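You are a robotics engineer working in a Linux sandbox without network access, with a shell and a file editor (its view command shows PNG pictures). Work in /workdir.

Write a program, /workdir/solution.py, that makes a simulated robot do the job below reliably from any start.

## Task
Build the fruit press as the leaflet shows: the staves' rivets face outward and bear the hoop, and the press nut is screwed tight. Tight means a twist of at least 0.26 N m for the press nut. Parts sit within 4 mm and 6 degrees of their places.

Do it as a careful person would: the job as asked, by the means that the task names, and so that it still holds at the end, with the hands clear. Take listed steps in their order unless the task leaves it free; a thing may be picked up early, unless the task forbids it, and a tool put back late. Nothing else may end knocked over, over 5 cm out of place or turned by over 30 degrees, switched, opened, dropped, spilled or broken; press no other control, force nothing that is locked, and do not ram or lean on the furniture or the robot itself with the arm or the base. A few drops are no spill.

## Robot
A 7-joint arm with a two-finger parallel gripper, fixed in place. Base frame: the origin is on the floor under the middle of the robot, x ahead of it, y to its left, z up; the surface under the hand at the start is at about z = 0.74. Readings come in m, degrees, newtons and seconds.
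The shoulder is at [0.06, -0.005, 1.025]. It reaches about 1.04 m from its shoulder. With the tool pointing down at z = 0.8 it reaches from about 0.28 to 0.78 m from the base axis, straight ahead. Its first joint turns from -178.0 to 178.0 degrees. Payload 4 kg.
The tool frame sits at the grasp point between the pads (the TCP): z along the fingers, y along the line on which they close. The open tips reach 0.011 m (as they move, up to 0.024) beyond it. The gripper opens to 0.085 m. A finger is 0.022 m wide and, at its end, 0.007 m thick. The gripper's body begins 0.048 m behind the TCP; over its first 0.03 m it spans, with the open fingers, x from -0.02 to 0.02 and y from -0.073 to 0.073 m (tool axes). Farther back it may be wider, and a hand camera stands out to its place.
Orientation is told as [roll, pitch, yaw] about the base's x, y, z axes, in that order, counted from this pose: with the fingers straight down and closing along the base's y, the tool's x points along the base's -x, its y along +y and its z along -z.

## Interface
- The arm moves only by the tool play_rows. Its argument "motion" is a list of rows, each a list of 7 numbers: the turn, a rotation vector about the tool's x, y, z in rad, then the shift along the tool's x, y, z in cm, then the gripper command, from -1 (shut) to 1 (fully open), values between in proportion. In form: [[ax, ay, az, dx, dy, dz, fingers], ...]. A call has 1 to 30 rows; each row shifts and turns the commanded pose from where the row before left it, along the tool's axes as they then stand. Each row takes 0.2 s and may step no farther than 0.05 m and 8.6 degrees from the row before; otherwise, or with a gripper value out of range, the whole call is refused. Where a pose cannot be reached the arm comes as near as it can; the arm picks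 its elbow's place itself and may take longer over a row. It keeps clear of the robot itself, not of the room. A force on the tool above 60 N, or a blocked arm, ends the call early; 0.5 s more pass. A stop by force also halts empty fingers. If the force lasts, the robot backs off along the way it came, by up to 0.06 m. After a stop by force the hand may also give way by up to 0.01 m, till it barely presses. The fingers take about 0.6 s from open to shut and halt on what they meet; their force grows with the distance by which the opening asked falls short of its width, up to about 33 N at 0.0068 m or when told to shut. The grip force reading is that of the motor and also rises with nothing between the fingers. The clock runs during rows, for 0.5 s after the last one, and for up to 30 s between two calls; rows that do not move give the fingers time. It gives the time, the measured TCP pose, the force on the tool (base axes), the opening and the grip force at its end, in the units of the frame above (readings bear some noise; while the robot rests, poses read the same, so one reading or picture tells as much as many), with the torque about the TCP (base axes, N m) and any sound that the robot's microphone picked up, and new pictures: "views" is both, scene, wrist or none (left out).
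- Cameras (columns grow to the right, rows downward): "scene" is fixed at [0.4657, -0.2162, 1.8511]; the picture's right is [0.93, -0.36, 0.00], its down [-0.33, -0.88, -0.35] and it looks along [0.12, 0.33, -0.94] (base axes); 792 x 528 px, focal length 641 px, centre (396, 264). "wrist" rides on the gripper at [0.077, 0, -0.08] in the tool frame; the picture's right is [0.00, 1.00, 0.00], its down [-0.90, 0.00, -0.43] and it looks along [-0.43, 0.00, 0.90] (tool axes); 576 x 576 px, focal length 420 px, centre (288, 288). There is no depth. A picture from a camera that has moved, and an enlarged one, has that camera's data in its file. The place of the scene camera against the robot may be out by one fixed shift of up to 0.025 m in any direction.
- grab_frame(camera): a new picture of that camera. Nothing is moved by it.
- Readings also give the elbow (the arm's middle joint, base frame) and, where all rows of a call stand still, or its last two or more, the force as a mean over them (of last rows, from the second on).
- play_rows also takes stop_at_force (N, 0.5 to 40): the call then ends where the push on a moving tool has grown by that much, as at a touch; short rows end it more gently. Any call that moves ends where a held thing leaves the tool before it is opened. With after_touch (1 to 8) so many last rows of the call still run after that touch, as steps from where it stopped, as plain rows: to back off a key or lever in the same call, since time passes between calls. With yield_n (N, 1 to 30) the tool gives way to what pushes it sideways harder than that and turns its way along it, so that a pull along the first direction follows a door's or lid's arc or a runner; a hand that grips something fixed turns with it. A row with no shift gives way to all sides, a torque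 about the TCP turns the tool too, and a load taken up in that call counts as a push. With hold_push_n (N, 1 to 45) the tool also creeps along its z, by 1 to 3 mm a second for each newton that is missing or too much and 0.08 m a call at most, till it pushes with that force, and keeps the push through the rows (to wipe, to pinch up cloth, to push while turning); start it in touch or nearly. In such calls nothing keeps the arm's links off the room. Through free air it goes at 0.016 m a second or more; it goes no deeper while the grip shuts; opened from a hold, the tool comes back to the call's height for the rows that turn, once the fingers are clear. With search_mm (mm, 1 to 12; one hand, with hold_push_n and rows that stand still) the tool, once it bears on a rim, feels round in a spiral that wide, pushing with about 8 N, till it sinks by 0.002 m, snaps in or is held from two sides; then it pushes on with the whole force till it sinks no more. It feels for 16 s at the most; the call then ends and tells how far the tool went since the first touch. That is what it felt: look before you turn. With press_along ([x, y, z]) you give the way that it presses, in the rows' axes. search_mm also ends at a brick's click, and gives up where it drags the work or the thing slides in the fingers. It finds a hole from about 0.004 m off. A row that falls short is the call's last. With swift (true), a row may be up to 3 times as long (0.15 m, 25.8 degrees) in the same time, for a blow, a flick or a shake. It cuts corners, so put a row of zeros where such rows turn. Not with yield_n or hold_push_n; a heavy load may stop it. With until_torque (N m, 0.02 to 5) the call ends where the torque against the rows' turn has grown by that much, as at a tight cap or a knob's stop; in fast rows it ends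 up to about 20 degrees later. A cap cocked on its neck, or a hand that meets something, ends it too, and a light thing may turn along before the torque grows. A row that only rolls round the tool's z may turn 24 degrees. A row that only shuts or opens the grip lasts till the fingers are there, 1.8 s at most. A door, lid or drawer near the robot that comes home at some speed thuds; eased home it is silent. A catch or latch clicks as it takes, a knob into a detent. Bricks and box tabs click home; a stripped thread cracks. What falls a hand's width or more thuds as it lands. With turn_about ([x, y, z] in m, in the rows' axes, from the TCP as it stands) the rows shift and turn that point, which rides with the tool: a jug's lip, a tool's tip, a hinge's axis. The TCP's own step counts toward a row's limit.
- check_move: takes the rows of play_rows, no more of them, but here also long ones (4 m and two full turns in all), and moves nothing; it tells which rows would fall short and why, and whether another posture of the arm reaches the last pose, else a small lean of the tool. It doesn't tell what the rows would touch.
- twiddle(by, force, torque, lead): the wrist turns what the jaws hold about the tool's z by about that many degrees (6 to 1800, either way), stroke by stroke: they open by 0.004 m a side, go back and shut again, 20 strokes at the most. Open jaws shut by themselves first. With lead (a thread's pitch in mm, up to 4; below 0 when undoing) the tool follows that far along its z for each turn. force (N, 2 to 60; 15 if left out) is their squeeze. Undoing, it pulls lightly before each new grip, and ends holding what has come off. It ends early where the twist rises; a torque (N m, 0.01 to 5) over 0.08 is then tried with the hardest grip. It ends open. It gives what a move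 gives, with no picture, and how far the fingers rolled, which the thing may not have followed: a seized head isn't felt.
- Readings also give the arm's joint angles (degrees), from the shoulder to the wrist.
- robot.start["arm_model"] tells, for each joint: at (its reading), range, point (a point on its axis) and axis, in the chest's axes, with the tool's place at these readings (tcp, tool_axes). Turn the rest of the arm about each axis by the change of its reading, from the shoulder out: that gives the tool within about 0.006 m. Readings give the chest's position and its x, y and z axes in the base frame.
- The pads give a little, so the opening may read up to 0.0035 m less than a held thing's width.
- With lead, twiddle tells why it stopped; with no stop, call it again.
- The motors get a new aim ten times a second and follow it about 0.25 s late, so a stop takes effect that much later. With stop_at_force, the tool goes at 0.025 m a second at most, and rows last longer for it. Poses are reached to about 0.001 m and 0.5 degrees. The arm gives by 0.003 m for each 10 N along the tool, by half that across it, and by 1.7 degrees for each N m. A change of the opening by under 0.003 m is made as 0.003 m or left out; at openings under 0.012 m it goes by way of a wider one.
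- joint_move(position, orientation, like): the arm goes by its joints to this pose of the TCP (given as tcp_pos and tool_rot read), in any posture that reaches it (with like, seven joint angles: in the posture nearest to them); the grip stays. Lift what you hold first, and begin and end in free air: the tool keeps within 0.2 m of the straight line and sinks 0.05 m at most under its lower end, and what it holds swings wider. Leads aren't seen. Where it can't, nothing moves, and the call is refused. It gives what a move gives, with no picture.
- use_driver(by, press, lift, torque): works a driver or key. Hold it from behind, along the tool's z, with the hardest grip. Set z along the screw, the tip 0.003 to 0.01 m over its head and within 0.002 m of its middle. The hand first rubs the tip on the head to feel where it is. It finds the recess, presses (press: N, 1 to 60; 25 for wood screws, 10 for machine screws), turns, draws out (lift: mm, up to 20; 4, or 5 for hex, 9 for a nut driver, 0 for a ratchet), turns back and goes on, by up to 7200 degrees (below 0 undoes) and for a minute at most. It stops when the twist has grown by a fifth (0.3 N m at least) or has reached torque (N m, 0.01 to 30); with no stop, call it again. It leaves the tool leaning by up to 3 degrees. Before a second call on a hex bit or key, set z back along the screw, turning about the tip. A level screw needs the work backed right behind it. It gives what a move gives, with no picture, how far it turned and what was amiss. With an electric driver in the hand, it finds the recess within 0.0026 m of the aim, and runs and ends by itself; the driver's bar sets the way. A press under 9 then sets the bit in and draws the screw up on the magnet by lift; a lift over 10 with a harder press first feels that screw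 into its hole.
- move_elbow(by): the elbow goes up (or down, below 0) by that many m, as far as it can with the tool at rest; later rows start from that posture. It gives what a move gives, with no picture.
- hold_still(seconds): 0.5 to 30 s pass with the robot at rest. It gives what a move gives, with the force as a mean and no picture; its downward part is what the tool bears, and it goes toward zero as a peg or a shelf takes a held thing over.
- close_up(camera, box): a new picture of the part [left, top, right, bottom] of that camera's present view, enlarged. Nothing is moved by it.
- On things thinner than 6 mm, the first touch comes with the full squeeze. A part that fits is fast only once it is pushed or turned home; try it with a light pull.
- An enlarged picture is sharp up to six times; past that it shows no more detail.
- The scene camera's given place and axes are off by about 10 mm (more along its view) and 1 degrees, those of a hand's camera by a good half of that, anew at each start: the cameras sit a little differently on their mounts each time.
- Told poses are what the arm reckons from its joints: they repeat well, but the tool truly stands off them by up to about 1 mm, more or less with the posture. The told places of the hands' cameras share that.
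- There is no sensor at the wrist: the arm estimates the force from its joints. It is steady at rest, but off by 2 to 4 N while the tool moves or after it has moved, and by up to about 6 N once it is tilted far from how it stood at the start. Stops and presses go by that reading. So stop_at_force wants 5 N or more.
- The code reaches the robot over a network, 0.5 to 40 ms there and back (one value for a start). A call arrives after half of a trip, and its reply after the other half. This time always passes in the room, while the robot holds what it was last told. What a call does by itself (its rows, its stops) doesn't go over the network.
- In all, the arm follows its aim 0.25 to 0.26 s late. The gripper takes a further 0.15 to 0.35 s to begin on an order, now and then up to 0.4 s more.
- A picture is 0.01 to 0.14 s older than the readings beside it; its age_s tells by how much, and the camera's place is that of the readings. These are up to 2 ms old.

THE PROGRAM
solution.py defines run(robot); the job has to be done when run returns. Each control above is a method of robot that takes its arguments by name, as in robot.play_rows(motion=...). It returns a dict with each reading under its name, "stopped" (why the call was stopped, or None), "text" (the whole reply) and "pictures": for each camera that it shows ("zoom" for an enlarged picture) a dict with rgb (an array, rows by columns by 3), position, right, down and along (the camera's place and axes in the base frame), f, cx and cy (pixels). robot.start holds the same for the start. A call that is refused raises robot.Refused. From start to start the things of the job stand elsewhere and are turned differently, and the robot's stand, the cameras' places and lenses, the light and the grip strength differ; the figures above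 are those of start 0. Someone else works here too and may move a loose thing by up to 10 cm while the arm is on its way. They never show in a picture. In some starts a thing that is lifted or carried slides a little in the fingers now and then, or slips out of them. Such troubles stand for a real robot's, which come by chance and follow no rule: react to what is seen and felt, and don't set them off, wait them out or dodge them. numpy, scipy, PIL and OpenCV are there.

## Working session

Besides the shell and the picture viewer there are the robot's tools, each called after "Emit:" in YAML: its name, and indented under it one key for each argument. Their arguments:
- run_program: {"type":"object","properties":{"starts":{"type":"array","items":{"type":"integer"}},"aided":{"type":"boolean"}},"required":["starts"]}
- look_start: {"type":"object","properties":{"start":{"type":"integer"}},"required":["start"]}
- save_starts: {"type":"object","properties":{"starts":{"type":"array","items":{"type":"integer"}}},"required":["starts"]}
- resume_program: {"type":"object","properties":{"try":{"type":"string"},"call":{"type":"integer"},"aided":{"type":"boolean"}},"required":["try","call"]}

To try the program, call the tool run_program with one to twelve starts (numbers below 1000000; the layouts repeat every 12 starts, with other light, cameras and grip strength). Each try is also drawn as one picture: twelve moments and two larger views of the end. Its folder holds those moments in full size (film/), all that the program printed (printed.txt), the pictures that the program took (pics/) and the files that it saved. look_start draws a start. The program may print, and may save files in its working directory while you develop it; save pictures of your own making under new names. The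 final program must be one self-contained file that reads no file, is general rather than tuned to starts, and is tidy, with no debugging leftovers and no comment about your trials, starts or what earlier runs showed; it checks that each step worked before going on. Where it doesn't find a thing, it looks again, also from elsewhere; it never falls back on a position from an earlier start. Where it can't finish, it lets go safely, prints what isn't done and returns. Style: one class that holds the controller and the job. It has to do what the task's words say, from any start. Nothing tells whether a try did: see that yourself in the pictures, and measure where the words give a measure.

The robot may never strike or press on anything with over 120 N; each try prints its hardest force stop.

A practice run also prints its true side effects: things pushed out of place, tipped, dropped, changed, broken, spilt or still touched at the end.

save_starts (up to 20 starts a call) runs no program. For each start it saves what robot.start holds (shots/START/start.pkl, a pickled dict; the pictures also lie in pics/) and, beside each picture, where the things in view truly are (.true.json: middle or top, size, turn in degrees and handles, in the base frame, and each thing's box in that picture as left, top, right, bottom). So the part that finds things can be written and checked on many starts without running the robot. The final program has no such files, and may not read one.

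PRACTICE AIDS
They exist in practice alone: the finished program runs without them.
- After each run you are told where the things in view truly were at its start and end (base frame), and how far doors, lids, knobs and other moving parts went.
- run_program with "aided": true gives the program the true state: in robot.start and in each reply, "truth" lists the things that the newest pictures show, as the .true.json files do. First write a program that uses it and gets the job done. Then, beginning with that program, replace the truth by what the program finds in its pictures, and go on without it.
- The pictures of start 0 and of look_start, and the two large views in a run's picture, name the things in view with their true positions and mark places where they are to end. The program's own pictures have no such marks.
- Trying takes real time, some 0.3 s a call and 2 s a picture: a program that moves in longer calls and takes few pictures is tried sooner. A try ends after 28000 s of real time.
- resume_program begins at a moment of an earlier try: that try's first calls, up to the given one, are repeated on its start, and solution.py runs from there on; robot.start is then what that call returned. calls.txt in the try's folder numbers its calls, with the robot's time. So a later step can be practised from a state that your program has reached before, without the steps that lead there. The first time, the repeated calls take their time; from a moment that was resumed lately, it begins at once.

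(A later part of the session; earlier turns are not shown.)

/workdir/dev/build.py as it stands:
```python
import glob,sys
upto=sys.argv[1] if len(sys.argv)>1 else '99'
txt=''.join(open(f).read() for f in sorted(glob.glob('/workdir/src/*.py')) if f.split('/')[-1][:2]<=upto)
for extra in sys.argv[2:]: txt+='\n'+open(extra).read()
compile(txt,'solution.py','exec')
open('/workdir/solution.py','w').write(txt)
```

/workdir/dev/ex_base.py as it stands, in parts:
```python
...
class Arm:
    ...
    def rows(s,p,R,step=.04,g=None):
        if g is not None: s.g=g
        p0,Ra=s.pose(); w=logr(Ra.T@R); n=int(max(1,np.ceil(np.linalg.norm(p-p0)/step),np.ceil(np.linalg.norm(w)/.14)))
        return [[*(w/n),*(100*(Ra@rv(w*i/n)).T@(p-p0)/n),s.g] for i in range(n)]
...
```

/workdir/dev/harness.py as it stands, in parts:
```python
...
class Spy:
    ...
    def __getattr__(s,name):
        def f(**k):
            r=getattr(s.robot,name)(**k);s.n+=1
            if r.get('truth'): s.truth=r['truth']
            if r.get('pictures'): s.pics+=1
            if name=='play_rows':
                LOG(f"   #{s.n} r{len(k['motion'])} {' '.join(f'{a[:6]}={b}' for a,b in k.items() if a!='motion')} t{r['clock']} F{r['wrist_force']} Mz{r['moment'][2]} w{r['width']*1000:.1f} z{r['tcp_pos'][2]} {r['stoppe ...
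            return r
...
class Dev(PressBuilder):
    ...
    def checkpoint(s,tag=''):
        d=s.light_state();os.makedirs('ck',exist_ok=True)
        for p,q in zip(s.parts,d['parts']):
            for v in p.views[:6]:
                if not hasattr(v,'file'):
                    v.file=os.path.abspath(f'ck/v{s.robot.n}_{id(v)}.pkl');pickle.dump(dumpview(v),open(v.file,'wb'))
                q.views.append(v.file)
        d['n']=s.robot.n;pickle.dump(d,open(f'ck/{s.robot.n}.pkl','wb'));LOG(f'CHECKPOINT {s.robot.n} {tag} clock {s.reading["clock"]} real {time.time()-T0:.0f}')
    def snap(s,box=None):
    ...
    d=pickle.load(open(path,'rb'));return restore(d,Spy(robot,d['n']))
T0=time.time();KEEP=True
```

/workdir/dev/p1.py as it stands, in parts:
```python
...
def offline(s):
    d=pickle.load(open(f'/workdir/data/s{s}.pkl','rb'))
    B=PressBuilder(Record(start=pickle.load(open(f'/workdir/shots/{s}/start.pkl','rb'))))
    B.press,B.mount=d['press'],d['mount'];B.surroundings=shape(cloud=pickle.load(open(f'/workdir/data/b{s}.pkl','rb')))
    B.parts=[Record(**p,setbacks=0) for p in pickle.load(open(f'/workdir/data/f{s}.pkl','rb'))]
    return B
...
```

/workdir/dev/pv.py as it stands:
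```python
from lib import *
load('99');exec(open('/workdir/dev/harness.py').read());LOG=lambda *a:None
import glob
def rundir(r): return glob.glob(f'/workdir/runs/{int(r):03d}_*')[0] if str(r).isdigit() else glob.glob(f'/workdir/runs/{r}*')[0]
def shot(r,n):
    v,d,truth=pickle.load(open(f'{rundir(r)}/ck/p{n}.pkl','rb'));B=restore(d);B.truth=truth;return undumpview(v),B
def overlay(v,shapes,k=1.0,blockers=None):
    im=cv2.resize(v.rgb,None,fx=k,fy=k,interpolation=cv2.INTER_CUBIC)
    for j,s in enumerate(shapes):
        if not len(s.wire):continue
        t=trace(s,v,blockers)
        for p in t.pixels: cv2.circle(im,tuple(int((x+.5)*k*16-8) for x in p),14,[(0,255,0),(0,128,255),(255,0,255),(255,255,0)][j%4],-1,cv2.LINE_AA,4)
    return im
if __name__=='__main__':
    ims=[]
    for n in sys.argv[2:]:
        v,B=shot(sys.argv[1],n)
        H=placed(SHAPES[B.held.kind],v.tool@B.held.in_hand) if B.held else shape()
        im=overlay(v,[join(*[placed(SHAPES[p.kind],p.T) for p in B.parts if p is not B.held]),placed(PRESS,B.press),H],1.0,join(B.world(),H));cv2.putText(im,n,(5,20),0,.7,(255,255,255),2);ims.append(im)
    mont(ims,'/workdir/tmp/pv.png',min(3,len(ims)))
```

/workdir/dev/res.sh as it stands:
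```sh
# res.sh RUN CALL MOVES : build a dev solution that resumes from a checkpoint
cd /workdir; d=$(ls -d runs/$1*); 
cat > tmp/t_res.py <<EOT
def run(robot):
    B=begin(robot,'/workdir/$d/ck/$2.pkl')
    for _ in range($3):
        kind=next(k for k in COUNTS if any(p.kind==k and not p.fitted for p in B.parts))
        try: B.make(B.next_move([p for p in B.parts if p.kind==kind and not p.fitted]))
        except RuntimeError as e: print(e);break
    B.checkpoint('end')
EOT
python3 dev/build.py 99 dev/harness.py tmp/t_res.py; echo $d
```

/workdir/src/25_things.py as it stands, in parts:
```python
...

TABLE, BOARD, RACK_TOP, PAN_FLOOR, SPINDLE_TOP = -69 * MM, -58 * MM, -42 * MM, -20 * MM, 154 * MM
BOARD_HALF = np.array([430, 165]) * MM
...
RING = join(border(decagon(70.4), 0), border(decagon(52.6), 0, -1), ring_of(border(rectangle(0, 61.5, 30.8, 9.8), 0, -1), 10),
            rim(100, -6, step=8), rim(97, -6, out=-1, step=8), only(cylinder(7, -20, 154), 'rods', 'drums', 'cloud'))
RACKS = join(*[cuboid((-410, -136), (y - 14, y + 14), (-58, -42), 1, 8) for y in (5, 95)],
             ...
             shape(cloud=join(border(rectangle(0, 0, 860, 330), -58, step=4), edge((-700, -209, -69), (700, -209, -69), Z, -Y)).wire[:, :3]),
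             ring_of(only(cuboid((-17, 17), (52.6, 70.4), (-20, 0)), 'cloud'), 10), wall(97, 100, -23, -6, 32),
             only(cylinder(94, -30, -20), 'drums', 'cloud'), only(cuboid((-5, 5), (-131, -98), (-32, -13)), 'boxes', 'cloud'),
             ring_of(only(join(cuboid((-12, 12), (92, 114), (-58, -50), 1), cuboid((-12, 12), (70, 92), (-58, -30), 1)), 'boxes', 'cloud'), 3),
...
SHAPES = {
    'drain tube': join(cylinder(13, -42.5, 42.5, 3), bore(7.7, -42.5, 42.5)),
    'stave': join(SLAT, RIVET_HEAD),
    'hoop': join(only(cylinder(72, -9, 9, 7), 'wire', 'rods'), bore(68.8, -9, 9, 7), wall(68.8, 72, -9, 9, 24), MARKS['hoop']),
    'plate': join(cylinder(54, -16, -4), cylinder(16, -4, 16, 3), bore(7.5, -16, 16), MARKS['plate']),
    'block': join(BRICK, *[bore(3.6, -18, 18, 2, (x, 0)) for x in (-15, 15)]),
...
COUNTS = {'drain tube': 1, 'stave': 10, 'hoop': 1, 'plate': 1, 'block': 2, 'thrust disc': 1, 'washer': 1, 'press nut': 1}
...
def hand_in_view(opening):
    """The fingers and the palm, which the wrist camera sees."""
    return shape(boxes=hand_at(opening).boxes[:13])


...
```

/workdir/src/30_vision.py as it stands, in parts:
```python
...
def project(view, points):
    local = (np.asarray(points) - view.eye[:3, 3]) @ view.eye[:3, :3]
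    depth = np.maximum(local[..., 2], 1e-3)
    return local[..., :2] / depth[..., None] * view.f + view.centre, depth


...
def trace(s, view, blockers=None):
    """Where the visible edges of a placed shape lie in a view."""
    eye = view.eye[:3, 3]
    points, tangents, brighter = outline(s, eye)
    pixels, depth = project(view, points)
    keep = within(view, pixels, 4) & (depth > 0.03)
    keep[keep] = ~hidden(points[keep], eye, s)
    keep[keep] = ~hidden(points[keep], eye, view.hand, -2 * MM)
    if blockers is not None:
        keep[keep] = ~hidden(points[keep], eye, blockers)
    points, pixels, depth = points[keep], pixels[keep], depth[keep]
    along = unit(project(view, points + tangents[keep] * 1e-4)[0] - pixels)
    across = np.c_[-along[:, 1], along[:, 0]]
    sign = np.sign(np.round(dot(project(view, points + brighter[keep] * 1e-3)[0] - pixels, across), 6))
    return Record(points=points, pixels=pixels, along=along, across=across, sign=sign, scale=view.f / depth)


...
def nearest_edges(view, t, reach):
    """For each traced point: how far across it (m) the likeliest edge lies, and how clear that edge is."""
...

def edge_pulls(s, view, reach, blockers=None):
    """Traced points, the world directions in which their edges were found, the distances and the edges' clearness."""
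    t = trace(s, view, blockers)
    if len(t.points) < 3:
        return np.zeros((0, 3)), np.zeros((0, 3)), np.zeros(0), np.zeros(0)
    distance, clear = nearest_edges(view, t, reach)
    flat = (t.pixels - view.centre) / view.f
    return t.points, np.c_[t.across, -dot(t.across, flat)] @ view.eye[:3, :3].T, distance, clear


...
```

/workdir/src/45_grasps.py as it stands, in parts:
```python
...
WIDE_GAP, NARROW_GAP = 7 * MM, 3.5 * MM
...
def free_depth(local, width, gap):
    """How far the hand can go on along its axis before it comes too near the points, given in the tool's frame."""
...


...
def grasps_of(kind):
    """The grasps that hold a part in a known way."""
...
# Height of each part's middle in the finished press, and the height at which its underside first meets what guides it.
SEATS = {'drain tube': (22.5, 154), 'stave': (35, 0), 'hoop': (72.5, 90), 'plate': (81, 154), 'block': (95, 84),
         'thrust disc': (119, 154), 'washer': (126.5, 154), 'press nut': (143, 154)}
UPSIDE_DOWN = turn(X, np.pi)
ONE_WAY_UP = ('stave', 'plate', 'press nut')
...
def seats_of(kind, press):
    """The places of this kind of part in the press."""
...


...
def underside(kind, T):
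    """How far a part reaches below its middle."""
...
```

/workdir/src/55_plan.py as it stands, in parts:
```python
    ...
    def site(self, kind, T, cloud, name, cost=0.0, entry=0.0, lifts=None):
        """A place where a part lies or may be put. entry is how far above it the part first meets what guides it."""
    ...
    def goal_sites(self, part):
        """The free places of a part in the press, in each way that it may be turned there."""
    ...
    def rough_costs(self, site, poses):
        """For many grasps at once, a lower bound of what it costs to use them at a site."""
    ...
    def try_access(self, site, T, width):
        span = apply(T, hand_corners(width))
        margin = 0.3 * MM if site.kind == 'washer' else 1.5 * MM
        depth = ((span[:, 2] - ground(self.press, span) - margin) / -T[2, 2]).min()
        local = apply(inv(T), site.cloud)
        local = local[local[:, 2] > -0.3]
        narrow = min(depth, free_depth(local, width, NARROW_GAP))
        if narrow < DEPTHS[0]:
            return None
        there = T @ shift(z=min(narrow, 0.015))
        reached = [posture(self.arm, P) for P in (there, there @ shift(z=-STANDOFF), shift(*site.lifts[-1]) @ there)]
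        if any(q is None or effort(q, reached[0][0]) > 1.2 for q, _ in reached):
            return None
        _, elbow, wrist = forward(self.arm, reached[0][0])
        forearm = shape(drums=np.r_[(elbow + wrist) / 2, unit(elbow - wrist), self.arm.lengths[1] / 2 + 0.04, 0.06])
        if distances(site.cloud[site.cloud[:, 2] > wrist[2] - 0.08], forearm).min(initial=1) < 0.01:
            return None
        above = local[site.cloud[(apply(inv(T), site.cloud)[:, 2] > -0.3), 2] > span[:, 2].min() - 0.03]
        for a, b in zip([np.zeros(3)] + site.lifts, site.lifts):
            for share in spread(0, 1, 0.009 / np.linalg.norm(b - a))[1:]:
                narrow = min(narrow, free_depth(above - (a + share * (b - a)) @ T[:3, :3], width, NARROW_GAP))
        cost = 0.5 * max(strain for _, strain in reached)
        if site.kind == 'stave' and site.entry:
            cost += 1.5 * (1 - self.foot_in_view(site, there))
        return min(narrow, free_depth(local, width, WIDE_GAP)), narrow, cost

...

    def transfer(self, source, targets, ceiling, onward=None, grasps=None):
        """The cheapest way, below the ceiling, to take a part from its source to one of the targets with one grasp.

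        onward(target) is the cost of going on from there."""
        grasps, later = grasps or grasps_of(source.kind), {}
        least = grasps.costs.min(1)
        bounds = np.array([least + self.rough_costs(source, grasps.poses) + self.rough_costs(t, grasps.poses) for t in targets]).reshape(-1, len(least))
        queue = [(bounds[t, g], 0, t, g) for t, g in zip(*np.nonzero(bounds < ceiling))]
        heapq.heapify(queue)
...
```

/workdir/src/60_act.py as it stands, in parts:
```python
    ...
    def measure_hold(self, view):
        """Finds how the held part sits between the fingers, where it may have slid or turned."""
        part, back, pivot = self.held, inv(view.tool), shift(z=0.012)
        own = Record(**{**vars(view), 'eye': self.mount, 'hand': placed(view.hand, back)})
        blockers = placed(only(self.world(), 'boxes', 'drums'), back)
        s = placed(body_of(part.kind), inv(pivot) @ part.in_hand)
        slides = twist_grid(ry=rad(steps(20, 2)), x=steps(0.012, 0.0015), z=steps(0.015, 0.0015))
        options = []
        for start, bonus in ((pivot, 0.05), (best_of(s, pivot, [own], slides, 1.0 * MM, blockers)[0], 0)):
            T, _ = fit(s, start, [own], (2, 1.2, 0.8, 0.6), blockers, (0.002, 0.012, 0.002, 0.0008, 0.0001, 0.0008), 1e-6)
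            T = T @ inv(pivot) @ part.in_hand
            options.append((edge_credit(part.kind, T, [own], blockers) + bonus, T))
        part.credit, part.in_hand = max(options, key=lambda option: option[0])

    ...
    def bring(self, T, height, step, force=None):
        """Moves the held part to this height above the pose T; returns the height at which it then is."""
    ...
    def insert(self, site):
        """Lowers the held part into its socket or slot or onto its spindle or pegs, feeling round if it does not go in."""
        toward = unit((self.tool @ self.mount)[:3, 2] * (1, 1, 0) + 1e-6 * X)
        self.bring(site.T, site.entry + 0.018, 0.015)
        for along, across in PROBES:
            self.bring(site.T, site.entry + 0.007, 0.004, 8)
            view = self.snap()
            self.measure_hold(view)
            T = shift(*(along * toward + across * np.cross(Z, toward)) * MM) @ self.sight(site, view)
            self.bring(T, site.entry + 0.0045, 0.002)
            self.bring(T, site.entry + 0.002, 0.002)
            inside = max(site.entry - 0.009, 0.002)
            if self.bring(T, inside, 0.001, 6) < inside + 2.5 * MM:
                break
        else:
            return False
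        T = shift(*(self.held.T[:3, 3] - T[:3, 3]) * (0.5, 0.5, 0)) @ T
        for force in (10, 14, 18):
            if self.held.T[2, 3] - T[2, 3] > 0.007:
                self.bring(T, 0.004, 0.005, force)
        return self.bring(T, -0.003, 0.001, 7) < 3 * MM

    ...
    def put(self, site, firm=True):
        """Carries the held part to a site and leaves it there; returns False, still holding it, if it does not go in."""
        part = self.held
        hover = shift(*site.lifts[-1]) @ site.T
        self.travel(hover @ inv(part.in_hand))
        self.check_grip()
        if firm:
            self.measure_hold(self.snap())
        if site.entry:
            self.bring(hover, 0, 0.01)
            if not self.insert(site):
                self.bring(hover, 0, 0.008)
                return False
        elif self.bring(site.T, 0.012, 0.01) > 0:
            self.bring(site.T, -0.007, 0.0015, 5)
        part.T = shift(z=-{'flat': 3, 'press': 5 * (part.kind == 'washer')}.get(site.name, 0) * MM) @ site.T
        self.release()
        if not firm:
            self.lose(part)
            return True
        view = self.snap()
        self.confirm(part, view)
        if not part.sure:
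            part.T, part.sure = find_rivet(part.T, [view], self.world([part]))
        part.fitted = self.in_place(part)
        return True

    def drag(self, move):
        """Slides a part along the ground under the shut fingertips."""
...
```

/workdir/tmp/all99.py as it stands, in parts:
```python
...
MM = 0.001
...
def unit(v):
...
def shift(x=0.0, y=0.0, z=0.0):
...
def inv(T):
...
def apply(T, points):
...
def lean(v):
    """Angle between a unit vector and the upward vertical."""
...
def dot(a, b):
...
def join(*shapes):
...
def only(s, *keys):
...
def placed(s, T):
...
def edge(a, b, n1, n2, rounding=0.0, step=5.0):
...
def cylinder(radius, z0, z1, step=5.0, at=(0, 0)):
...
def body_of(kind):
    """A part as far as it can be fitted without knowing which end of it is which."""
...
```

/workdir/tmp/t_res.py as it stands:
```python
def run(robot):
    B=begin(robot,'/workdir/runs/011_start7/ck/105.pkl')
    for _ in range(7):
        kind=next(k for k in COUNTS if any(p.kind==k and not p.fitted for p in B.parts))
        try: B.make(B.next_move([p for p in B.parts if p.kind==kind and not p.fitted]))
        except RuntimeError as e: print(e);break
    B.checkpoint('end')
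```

View /workdir/tmp/pv.png

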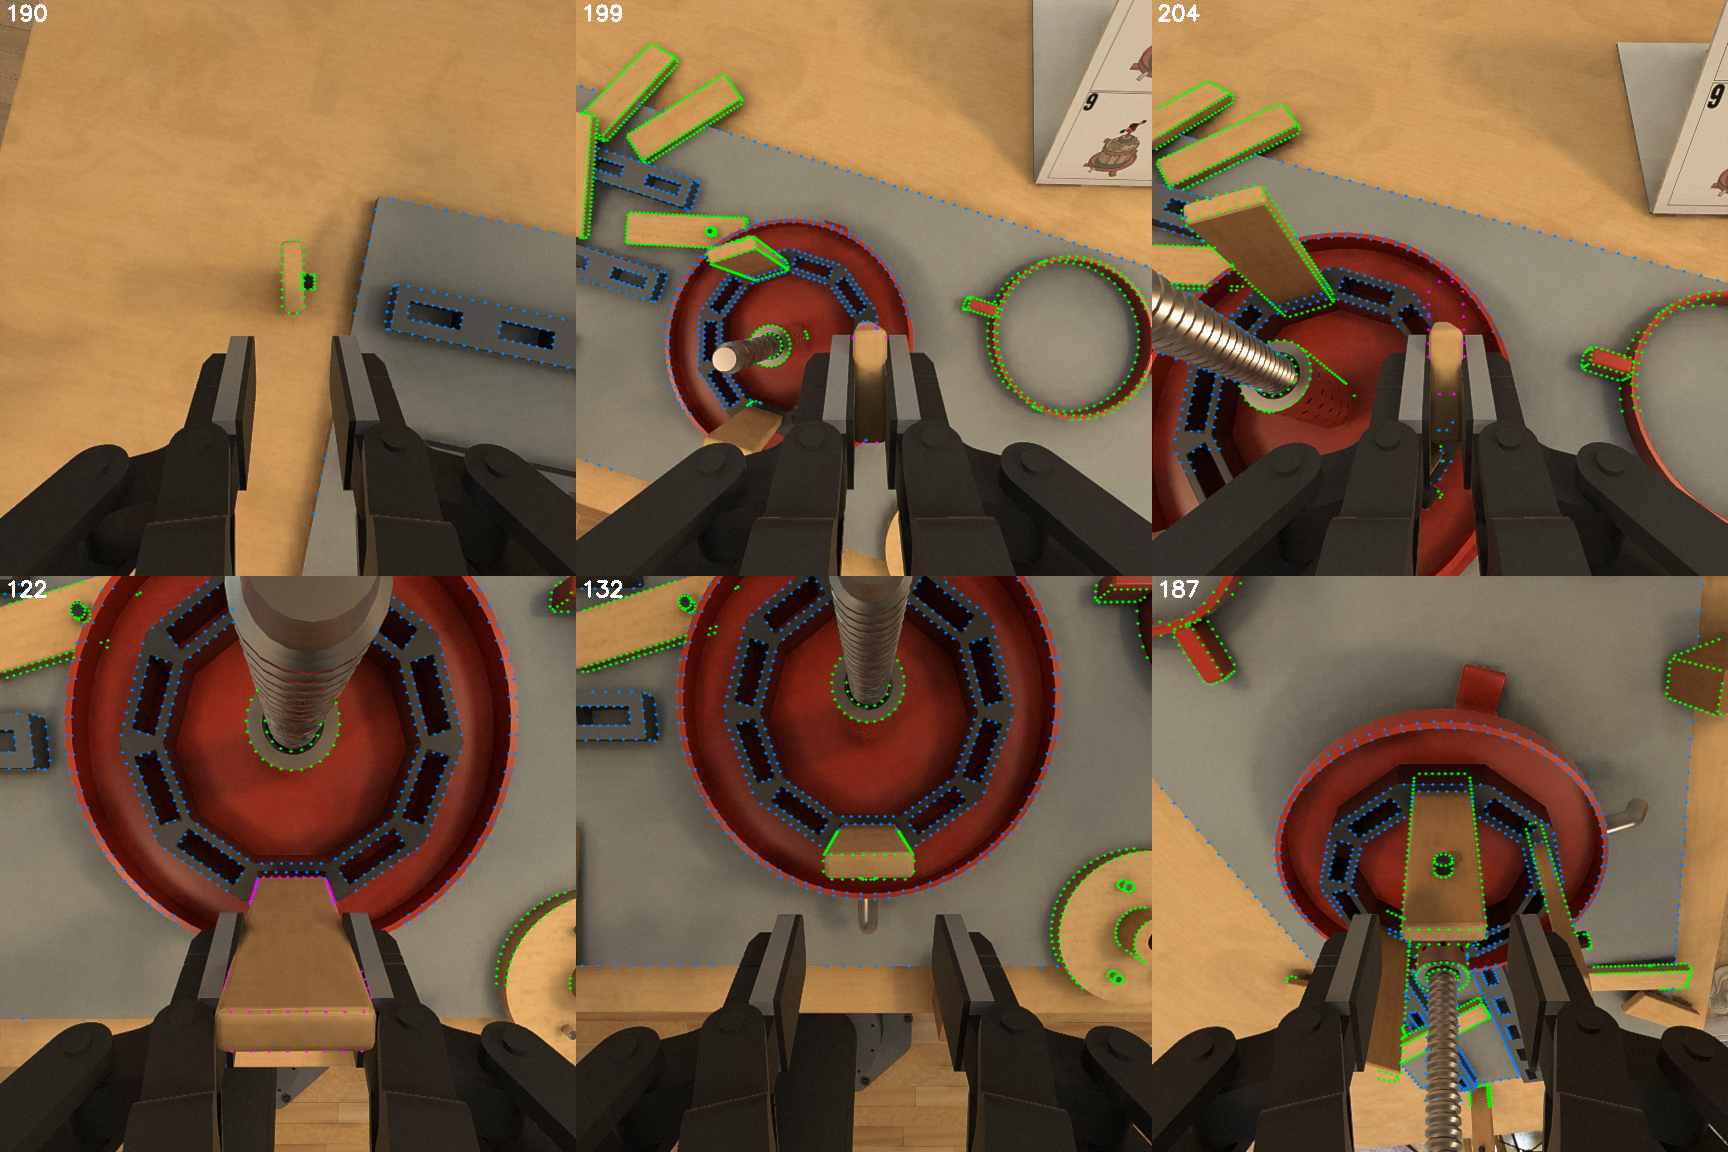

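```bash
cd /workdir; grep real runs/012_start7/log.txt | cut -c1-60; python3 - <<'EOF'
s=open('/workdir/src/55_plan.py').read()
old=s[s.index("        if site.kind == 'stave' and site.entry:"):s.index("    def transfer(self")]
new='''        if site.entry:
            cost += min(self.blindness(site, T @ shift(z=min(narrow, 0.008)), width) / (0.5 * MM), 6)
        return min(narrow, free_depth(local, width, WIDE_GAP)), narrow, cost

    def blindness(self, site, tool, width):
        """How far out the wrist camera may be about where the held part's foot is, just before it enters its guide."""
        raised = shift(z=site.entry + 7 * MM)
        tool, T = raised @ tool, raised @ site.T
        view = Record(eye=tool @ self.mount, f=self.focal * 288, centre=np.full(2, 288), size=np.full(2, 576), hand=placed(hand_in_view(width), tool))
        fitted = join(*[placed(only(SHAPES[p.kind], 'boxes'), p.T) for p in self.parts if p.fitted])
        t = trace(placed(only(body_of(site.kind), 'wire', 'rods', 'balls', 'boxes', 'drums'), T), view, fitted)

        def slides(points):
            return np.stack(np.broadcast_arrays(np.cross(tool[:3, 1], points - tool[:3, 3]), tool[:3, 0], tool[:3, 2]), -2)

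        J = dot(slides(t.points), ways_across(view, t)[:, None])
        foot = slides(T[:3, 3] - Z * underside(site.kind, T))[:, :2]
        return np.sqrt(np.trace(foot.T @ np.linalg.inv(J.T @ J / (0.5 * MM) ** 2 + np.diag([0.1, 0.005, 0.005]) ** 0 * np.diag([100, 4e4, 4e4])) @ foot))

'''.replace("np.diag([0.1, 0.005, 0.005]) ** 0 * np.diag([100, 4e4, 4e4])","np.diag(np.array([0.1, 0.005, 0.005]) ** -2)")
s=s.replace(old,new)
s=s.replace('''        local = apply(inv(T), site.cloud)
        local = local[local[:, 2] > -0.3]
''','''        local = apply(inv(T), site.cloud)
        heights, local = site.cloud[local[:, 2] > -0.3, 2], local[local[:, 2] > -0.3]
''').replace("above = local[site.cloud[(apply(inv(T), site.cloud)[:, 2] > -0.3), 2] > span[:, 2].min() - 0.03]","above = local[heights > span[:, 2].min() - 0.03]")
open('/workdir/src/55_plan.py','w').write(s)
s=open('/workdir/src/30_vision.py').read()
s=s.replace('''    distance, clear = nearest_edges(view, t, reach)
    flat = (t.pixels - view.centre) / view.f
    return t.points, np.c_[t.across, -dot(t.across, flat)] @ view.eye[:3, :3].T, distance, clear
''','''    return t.points, ways_across(view, t), *nearest_edges(view, t, reach)
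''').replace('''def edge_pulls(''','''def ways_across(view, t):
    """The directions in space in which a shift moves each traced point across its edge."""
    return np.c_[t.across, -dot(t.across, (t.pixels - view.centre) / view.f)] @ view.eye[:3, :3].T


def edge_pulls(''')
s=s.replace("    along = unit(project(view, points + tangents[keep] * 1e-4)[0] - pixels)","    along = unit(project(view, points + tangents[keep] * 1e-4)[0] - pixels)")
open('/workdir/src/30_vision.py','w').write(s)
s=open('/workdir/src/45_grasps.py').read()
old=s[s.index("SEATS = {"):s.index("UPSIDE_DOWN =")]
s=s.replace(old,"""SEATS = {'drain tube': (20.5, 154), 'stave': (33, 0), 'hoop': (70.5, 88), 'plate': (79, 154), 'block': (93, 82),
         'thrust disc': (117, 154), 'washer': (124.5, 154), 'press nut': (141, 154)}
""")
open('/workdir/src/45_grasps.py','w').write(s)
s=open('/workdir/src/25_things.py').read()
s=s.replace("TABLE, BOARD, RACK_TOP, PAN_FLOOR, SPINDLE_TOP = -69 * MM, -58 * MM, -42 * MM, -20 * MM, 154 * MM","TABLE, BOARD, RACK_TOP = -69 * MM, -58 * MM, -42 * MM")
s=s.replace("cylinder(7, -20, 154)","cylinder(7, -22, 154)").replace("(52.6, 70.4), (-20, 0)","(52.6, 70.4), (-22, 0)").replace("cylinder(94, -30, -20)","cylinder(94, -30, -22)")
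open('/workdir/src/25_things.py','w').write(s)
s=open('/workdir/src/60_act.py').read()
s=s.replace("((pivot, 0.05), (best_of","((pivot, 0.1), (best_of")
s=s.replace('''            self.bring(T, site.entry + 0.0045, 0.002)
            self.bring(T, site.entry + 0.002, 0.002)
            inside = max(site.entry - 0.009, 0.002)
            if self.bring(T, inside, 0.001, 6) < inside + 2.5 * MM:
                break
''','''            inside = max(site.entry - 0.009, 0.002)
            legs = ((site.entry + 0.0045, 0.002), (site.entry + 0.002, 0.002), (inside, 0.001))
            if all(self.bring(T, height, step, 6) < height + 2.5 * MM for height, step in legs):
                break
''').replace("self.bring(site.T, site.entry + 0.018, 0.015)","self.bring(site.T, site.entry + 0.022, 0.015)").replace("self.bring(site.T, site.entry + 0.007, 0.004, 8)","self.bring(site.T, site.entry + 0.007, 0.005, 8)")
s=s.replace("            self.bring(hover, 0, 0.01)\n            if not self.insert","            if not self.insert")
open('/workdir/src/60_act.py','w').write(s)
EOF
grep -n "PAN_FLOOR\|SPINDLE_TOP" src/*; cat > dev/b1.py <<'EOF'
from p1 import *
B=offline(7)
for kind in COUNTS:
    p=[p for p in B.parts if p.kind==kind][0];S=(B.goal_sites(p))[0];G=grasps_of(kind);r=B.rough_costs(S,G.poses);rows=[]
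    if kind=='stave':
        for T in seats_of(kind,B.press)[1::8]: B.parts.append(Record(kind=kind,T=T,fitted=True))
    for g in np.flatnonzero(np.isfinite(r)&(G.costs.min(1)<1.2)):
        T=S.T@G.poses[g]@shift(z=.008);rows.append((round(G.widths[g]*1000),round(np.degrees(lean(-T[:3,2])))*(1 if T[2,0]>0 else -1),round(1000*(G.poses[g]@shift(z=.024))[2,3]),B.blindness(S,T,G.widths[g])*1000))
    d={}
    for w,l,z,b in rows:
        if z>=0:d.setdefault((w,l),[]).append(b)
    print(kind,' '.join(f'w{w}l{l}:{min(b):.2f}' for (w,l),b in sorted(d.items())))
EOF
cd dev; python3 b1.py
```

```text
CHECKPOINT 105  clock 138.4 real 46
CHECKPOINT 132  clock 175.5 real 91
CHECKPOINT 160  clock 217.6 real 139
CHECKPOINT 187  clock 253.0 real 188
CHECKPOINT 274 end clock 357.8 real 411
drain tube w26l-60:0.84 w26l-45:0.30 w26l-30:0.29 w26l-15:0.30 w26l0:0.28 w26l15:0.23 w26l30:4.98 w26l45:4.91 w26l60:0.21
stave w9l-60:1.32 w9l-45:0.68 w9l-30:0.68 w9l-15:0.66 w9l0:0.50 w9l15:0.36 w9l30:10.25 w9l45:6.83 w9l60:0.37 w30l-60:0.68 w30l-45:0.28 w30l-30:0.28 w30l-15:0.30 w30l0:0.28 w30l15:0.20 w30l30:1.11 w30l45:1.23 w30l60:0.18
hoop w12l-60:0.45 w12l-45:0.50 w12l-30:0.67 w12l-15:0.65 w12l0:0.36 w12l15:0.13 w12l30:0.09 w12l45:0.08 w12l60:0.11
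plate w32l-60:0.32 w32l-45:0.21 w32l-30:0.18 w32l-15:0.13 w32l0:0.10 w32l15:0.09 w32l30:0.08 w32l45:0.11 w32l60:0.16
block w22l-60:1.47 w22l-45:0.56 w22l-30:0.46 w22l-15:0.38 w22l0:0.28 w22l15:0.23 w22l30:1.29 w22l45:1.45 w22l60:0.24 w54l-60:0.97 w54l-45:0.49 w54l-30:0.41 w54l-15:0.38 w54l0:0.31 w54l15:0.22 w54l30:3.59 w54l45:3.22 w54l60:0.20
thrust disc 
washer w36l-60:2.46 w36l-45:2.87 w36l45:0.15 w36l60:0.35
press nut w32l0:0.26
```

```bash
cd /workdir; for d in runs/008_*; do echo $d $(stat -c '%y' $d/solution.py | cut -c12-19) $(stat -c '%y' $d/survey.pkl | cut -c12-19) $(stat -c '%y' $d/film.png | cut -c12-19); done; python3 - <<'EOF'
s=open('/workdir/dev/harness.py').read()
s=s.replace("r=getattr(s.robot,name)(**k);s.n+=1","t0=time.time();r=getattr(s.robot,name)(**k);s.n+=1;SPENT[name]=SPENT.get(name,0)+time.time()-t0")
s=s.replace("real {time.time()-T0:.0f}')","real {time.time()-T0:.0f} cpu {time.process_time():.0f} { {k[:4]:round(v) for k,v in SPENT.items()} }')").replace("T0=time.time();","SPENT={};T0=time.time();")
s=s.replace("{r['stopped'] or ''}","{(r['stopped'] or '')[:70]}")
open('/workdir/dev/harness.py','w').write(s)
EOF
sh dev/res.sh 012 187 4
```

```text
runs/008_start1 20:51:26 20:52:36 00:00:00
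runs/008_start10 20:50:58 20:52:08 00:00:00
runs/008_start11 20:50:42 20:51:52 00:00:00
runs/008_start2 20:51:02 20:52:13 00:00:00
runs/008_start3 20:50:40 20:51:53 00:00:00
runs/008_start4 20:51:27 20:52:36 00:00:00
runs/008_start5 20:51:03 20:52:14 00:00:00
runs/008_start6 20:51:23 20:52:34 00:00:00
runs/008_start7 20:50:42 20:51:46 00:00:00
runs/008_start8 20:50:42 20:51:50 00:00:00
runs/008_start9 20:51:03 20:52:10 00:00:00
runs/012_start7
```

Emit:
resume_program:
  try: "012_start7"
  call: 187

```text
start 7: the program ran to its end; ended at 415 s after 103 calls; force stops 0; side effects: none; picture: runs/013_start7/film.png
truly, at the start (base frame, m): press stave middle [0.475, 0.503, 0.758], turned -120.0 degrees; press stave middle [0.288, 0.438, 0.757], turned -53.0 degrees; press stave middle [0.196, 0.679, 0.795], turned 38.0 degrees; press stave middle [0.257, 0.766, 0.795], turned 59.0 degrees; press stave middle [0.325, 0.63, 0.806], turned -23.0 degrees; press stave middle [0.13, 0.509, 0.795], turned 115.0 degrees; press stave middle [0.41, 0.591, 0.768], turned 140.0 degrees; press stave middle [0.483, 0.652, 0.754], turned -57.0 degrees; press stave middle [0.21, 0.468, 0.756], turned 82.0 degrees; press stave middle [0.52, 0.603, 0.752], turned 97.0 degrees; pressing block middle [0.156, 0.57, 0.769], turned -144.0 degrees; pressing block middle [0.44, 0.198, 0.766], turned 41.0 degrees; drain tube middle [0.265, 0.555, 0.793], turned 120.0 degrees; press hoop middle [0.745, 0.257, 0.76], turned -45.0 degrees; pressing plate middle [0.559, 0.144, 0.767], turned 135.0 degrees; thrust disc middle [0.638, 0.017, 0.757], turned -67.0 degrees
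truly, at the end (base frame, m): press stave middle [0.475, 0.503, 0.758], turned -120.0 degrees; press stave middle [0.4, 0.629, 0.806], turned 135.0 degrees; press stave middle [0.552, 0.31, 0.842], turned 27.0 degrees; press stave middle [0.587, 0.378, 0.842], turned 99.0 degrees; press stave middle [0.478, 0.322, 0.842], turned -45.0 degrees; press stave middle [0.534, 0.431, 0.842], turned 171.0 degrees; press stave middle [0.416, 0.488, 0.806], turned -45.0 degrees; press stave middle [0.483, 0.652, 0.754], turned -57.0 degrees; press stave middle [0.209, 0.468, 0.756], turned 82.0 degrees; press stave middle [0.52, 0.603, 0.752], turned 97.0 degrees; pressing block middle [0.156, 0.57, 0.769], turned -144.0 degrees; pressing block middle [0.44, 0.198, 0.765], turned 41.0 degrees; drain tube middle [0.523, 0.368, 0.829], turned -166.0 degrees; press hoop middle [0.745, 0.257, 0.76], turned -45.0 degrees; pressing plate middle [0.559, 0.144, 0.767], turned 135.0 degrees; thrust disc middle [0.637, 0.016, 0.756], turned -67.0 degrees
```

```bash
cd /workdir; grep -v '^   #.*r[0-9]* .* z[0-9.]*  $' runs/013_start7/log.txt | grep -v 'bring \(2[0-9]\|4[0-9]\|3[0-9]\|18\|4\.0\)' | cut -c1-170; cd dev; python3 pv.py 13 $(grep -B1 sight ../runs/013*/log.txt | grep hold | awk '{print substr($1,2)}') $(grep confirm ../runs/013*/log.txt | awk 'NR==4||NR==5{print substr($1,2)}')
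```

```text
CHECKPOINT 187  clock 253.0 real 135 cpu 2 {}
MOVE stave>press firm c1.9 w9 g7 l30/30 sure True to [36.1, 49.8, 33.0] from [-473.0, 92.2, -14.2]
  p191 confirm stave credit 0.74 [-0.0, 0.0, -0.1] [0.1, -0.0, 0.1]
  p201 hold credit 0.86 [-0.0, 0.4, 0.0] [-0.1, 0.0, -0.8]
  p205 hold credit 0.87 [-0.0, 0.0, -0.0] [0.1, -0.0, -0.2]
  p205 sight [0.0, -0.1, -0.1]
  bring 13.0 -> [-0.1, -0.2, 0.1] [0.4, -0.2, 12.4]
  bring -3.0 -> [0.0, 0.1, -0.0] [0.5, 0.4, 1.0]
  p215 confirm stave credit 0.64 [-0.0, 0.0, 0.2] [0.1, -0.0, 0.0]
CHECKPOINT 215  clock 301.1 real 194 cpu 5 {'play': 50, 'hold': 4, 'grab': 3}
MOVE stave>rack firm c3.1 w30 g7 l47/60 sure False to [-273.0, 95.0, -3.0] from [-237.8, 77.7, -37.9]
  p218 confirm stave credit 0.51 [0.1, 0.1, -0.0] [-0.2, 0.3, -0.5]
  p227 hold credit 0.92 [0.0, -0.4, 0.1] [-0.4, 0.0, 0.4]
  p231 hold credit 0.92 [0.0, -0.0, 0.0] [-0.1, -0.0, 0.1]
  p231 sight [-0.4, -0.3, -0.0]
  bring 7.0 -> [-0.2, 0.4, -0.3] [0.4, 0.1, 6.7]
  bring -3.0 -> [0.0, -0.2, -0.0] [0.5, 0.5, -1.0]
  p240 confirm stave credit 0.76 [-0.0, 0.0, 0.3] [0.0, 0.1, 0.0]
CHECKPOINT 240  clock 340.8 real 241 cpu 8 {'play': 89, 'hold': 6, 'grab': 5}
MOVE stave>rack firm c1.3 w30 g7 l15/15 sure False to [-161.0, 5.0, -3.0] from [-273.1, 95.1, -3.0]
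  p243 confirm stave credit 0.76 [-0.0, -0.0, 0.5] [0.5, -0.0, 0.0]
  p252 hold credit 0.89 [0.1, -0.1, 0.0] [-0.1, -0.1, -0.1]
  p256 hold credit 0.88 [0.1, -0.0, 0.0] [0.2, -0.1, -0.2]
  p256 sight [-0.1, 0.1, 0.0]
  bring 7.0 -> [-0.1, 0.0, 0.1] [0.7, 0.2, 6.4]
  bring -3.0 -> [0.1, -0.2, 0.1] [0.5, 0.3, -0.0]
  p265 confirm stave credit 0.77 [-0.1, -0.0, 0.3] [0.3, 0.4, -0.0]
CHECKPOINT 265  clock 374.3 real 286 cpu 10 {'play': 126, 'hold': 10, 'grab': 7}
MOVE stave>rack firm c2.7 w30 g7 l25/60 sure True to [-273.0, 95.0, -3.0] from [-215.9, -116.3, -48.7]
  p268 confirm stave credit 0.85 [0.0, 0.0, -0.0] [0.0, 0.1, -0.0]
  p277 hold credit 0.93 [-0.0, -0.4, -0.0] [-0.8, -0.0, 0.6]
  p281 hold credit 0.94 [-0.0, 0.0, -0.0] [-0.1, 0.0, 0.2]
  p281 sight [-0.5, 0.0, 0.0]
  bring 7.0 -> [0.1, -0.1, 0.1] [0.1, 0.5, 6.2]
  bring -3.0 -> [0.2, -0.2, 0.1] [-0.2, -0.9, -0.6]
  p290 confirm stave credit 0.75 [-0.0, -0.1, -0.0] [-0.2, -0.1, -0.1]
CHECKPOINT 290 end clock 415.0 real 335 cpu 10 {'play': 169, 'hold': 14, 'grab': 10}
```

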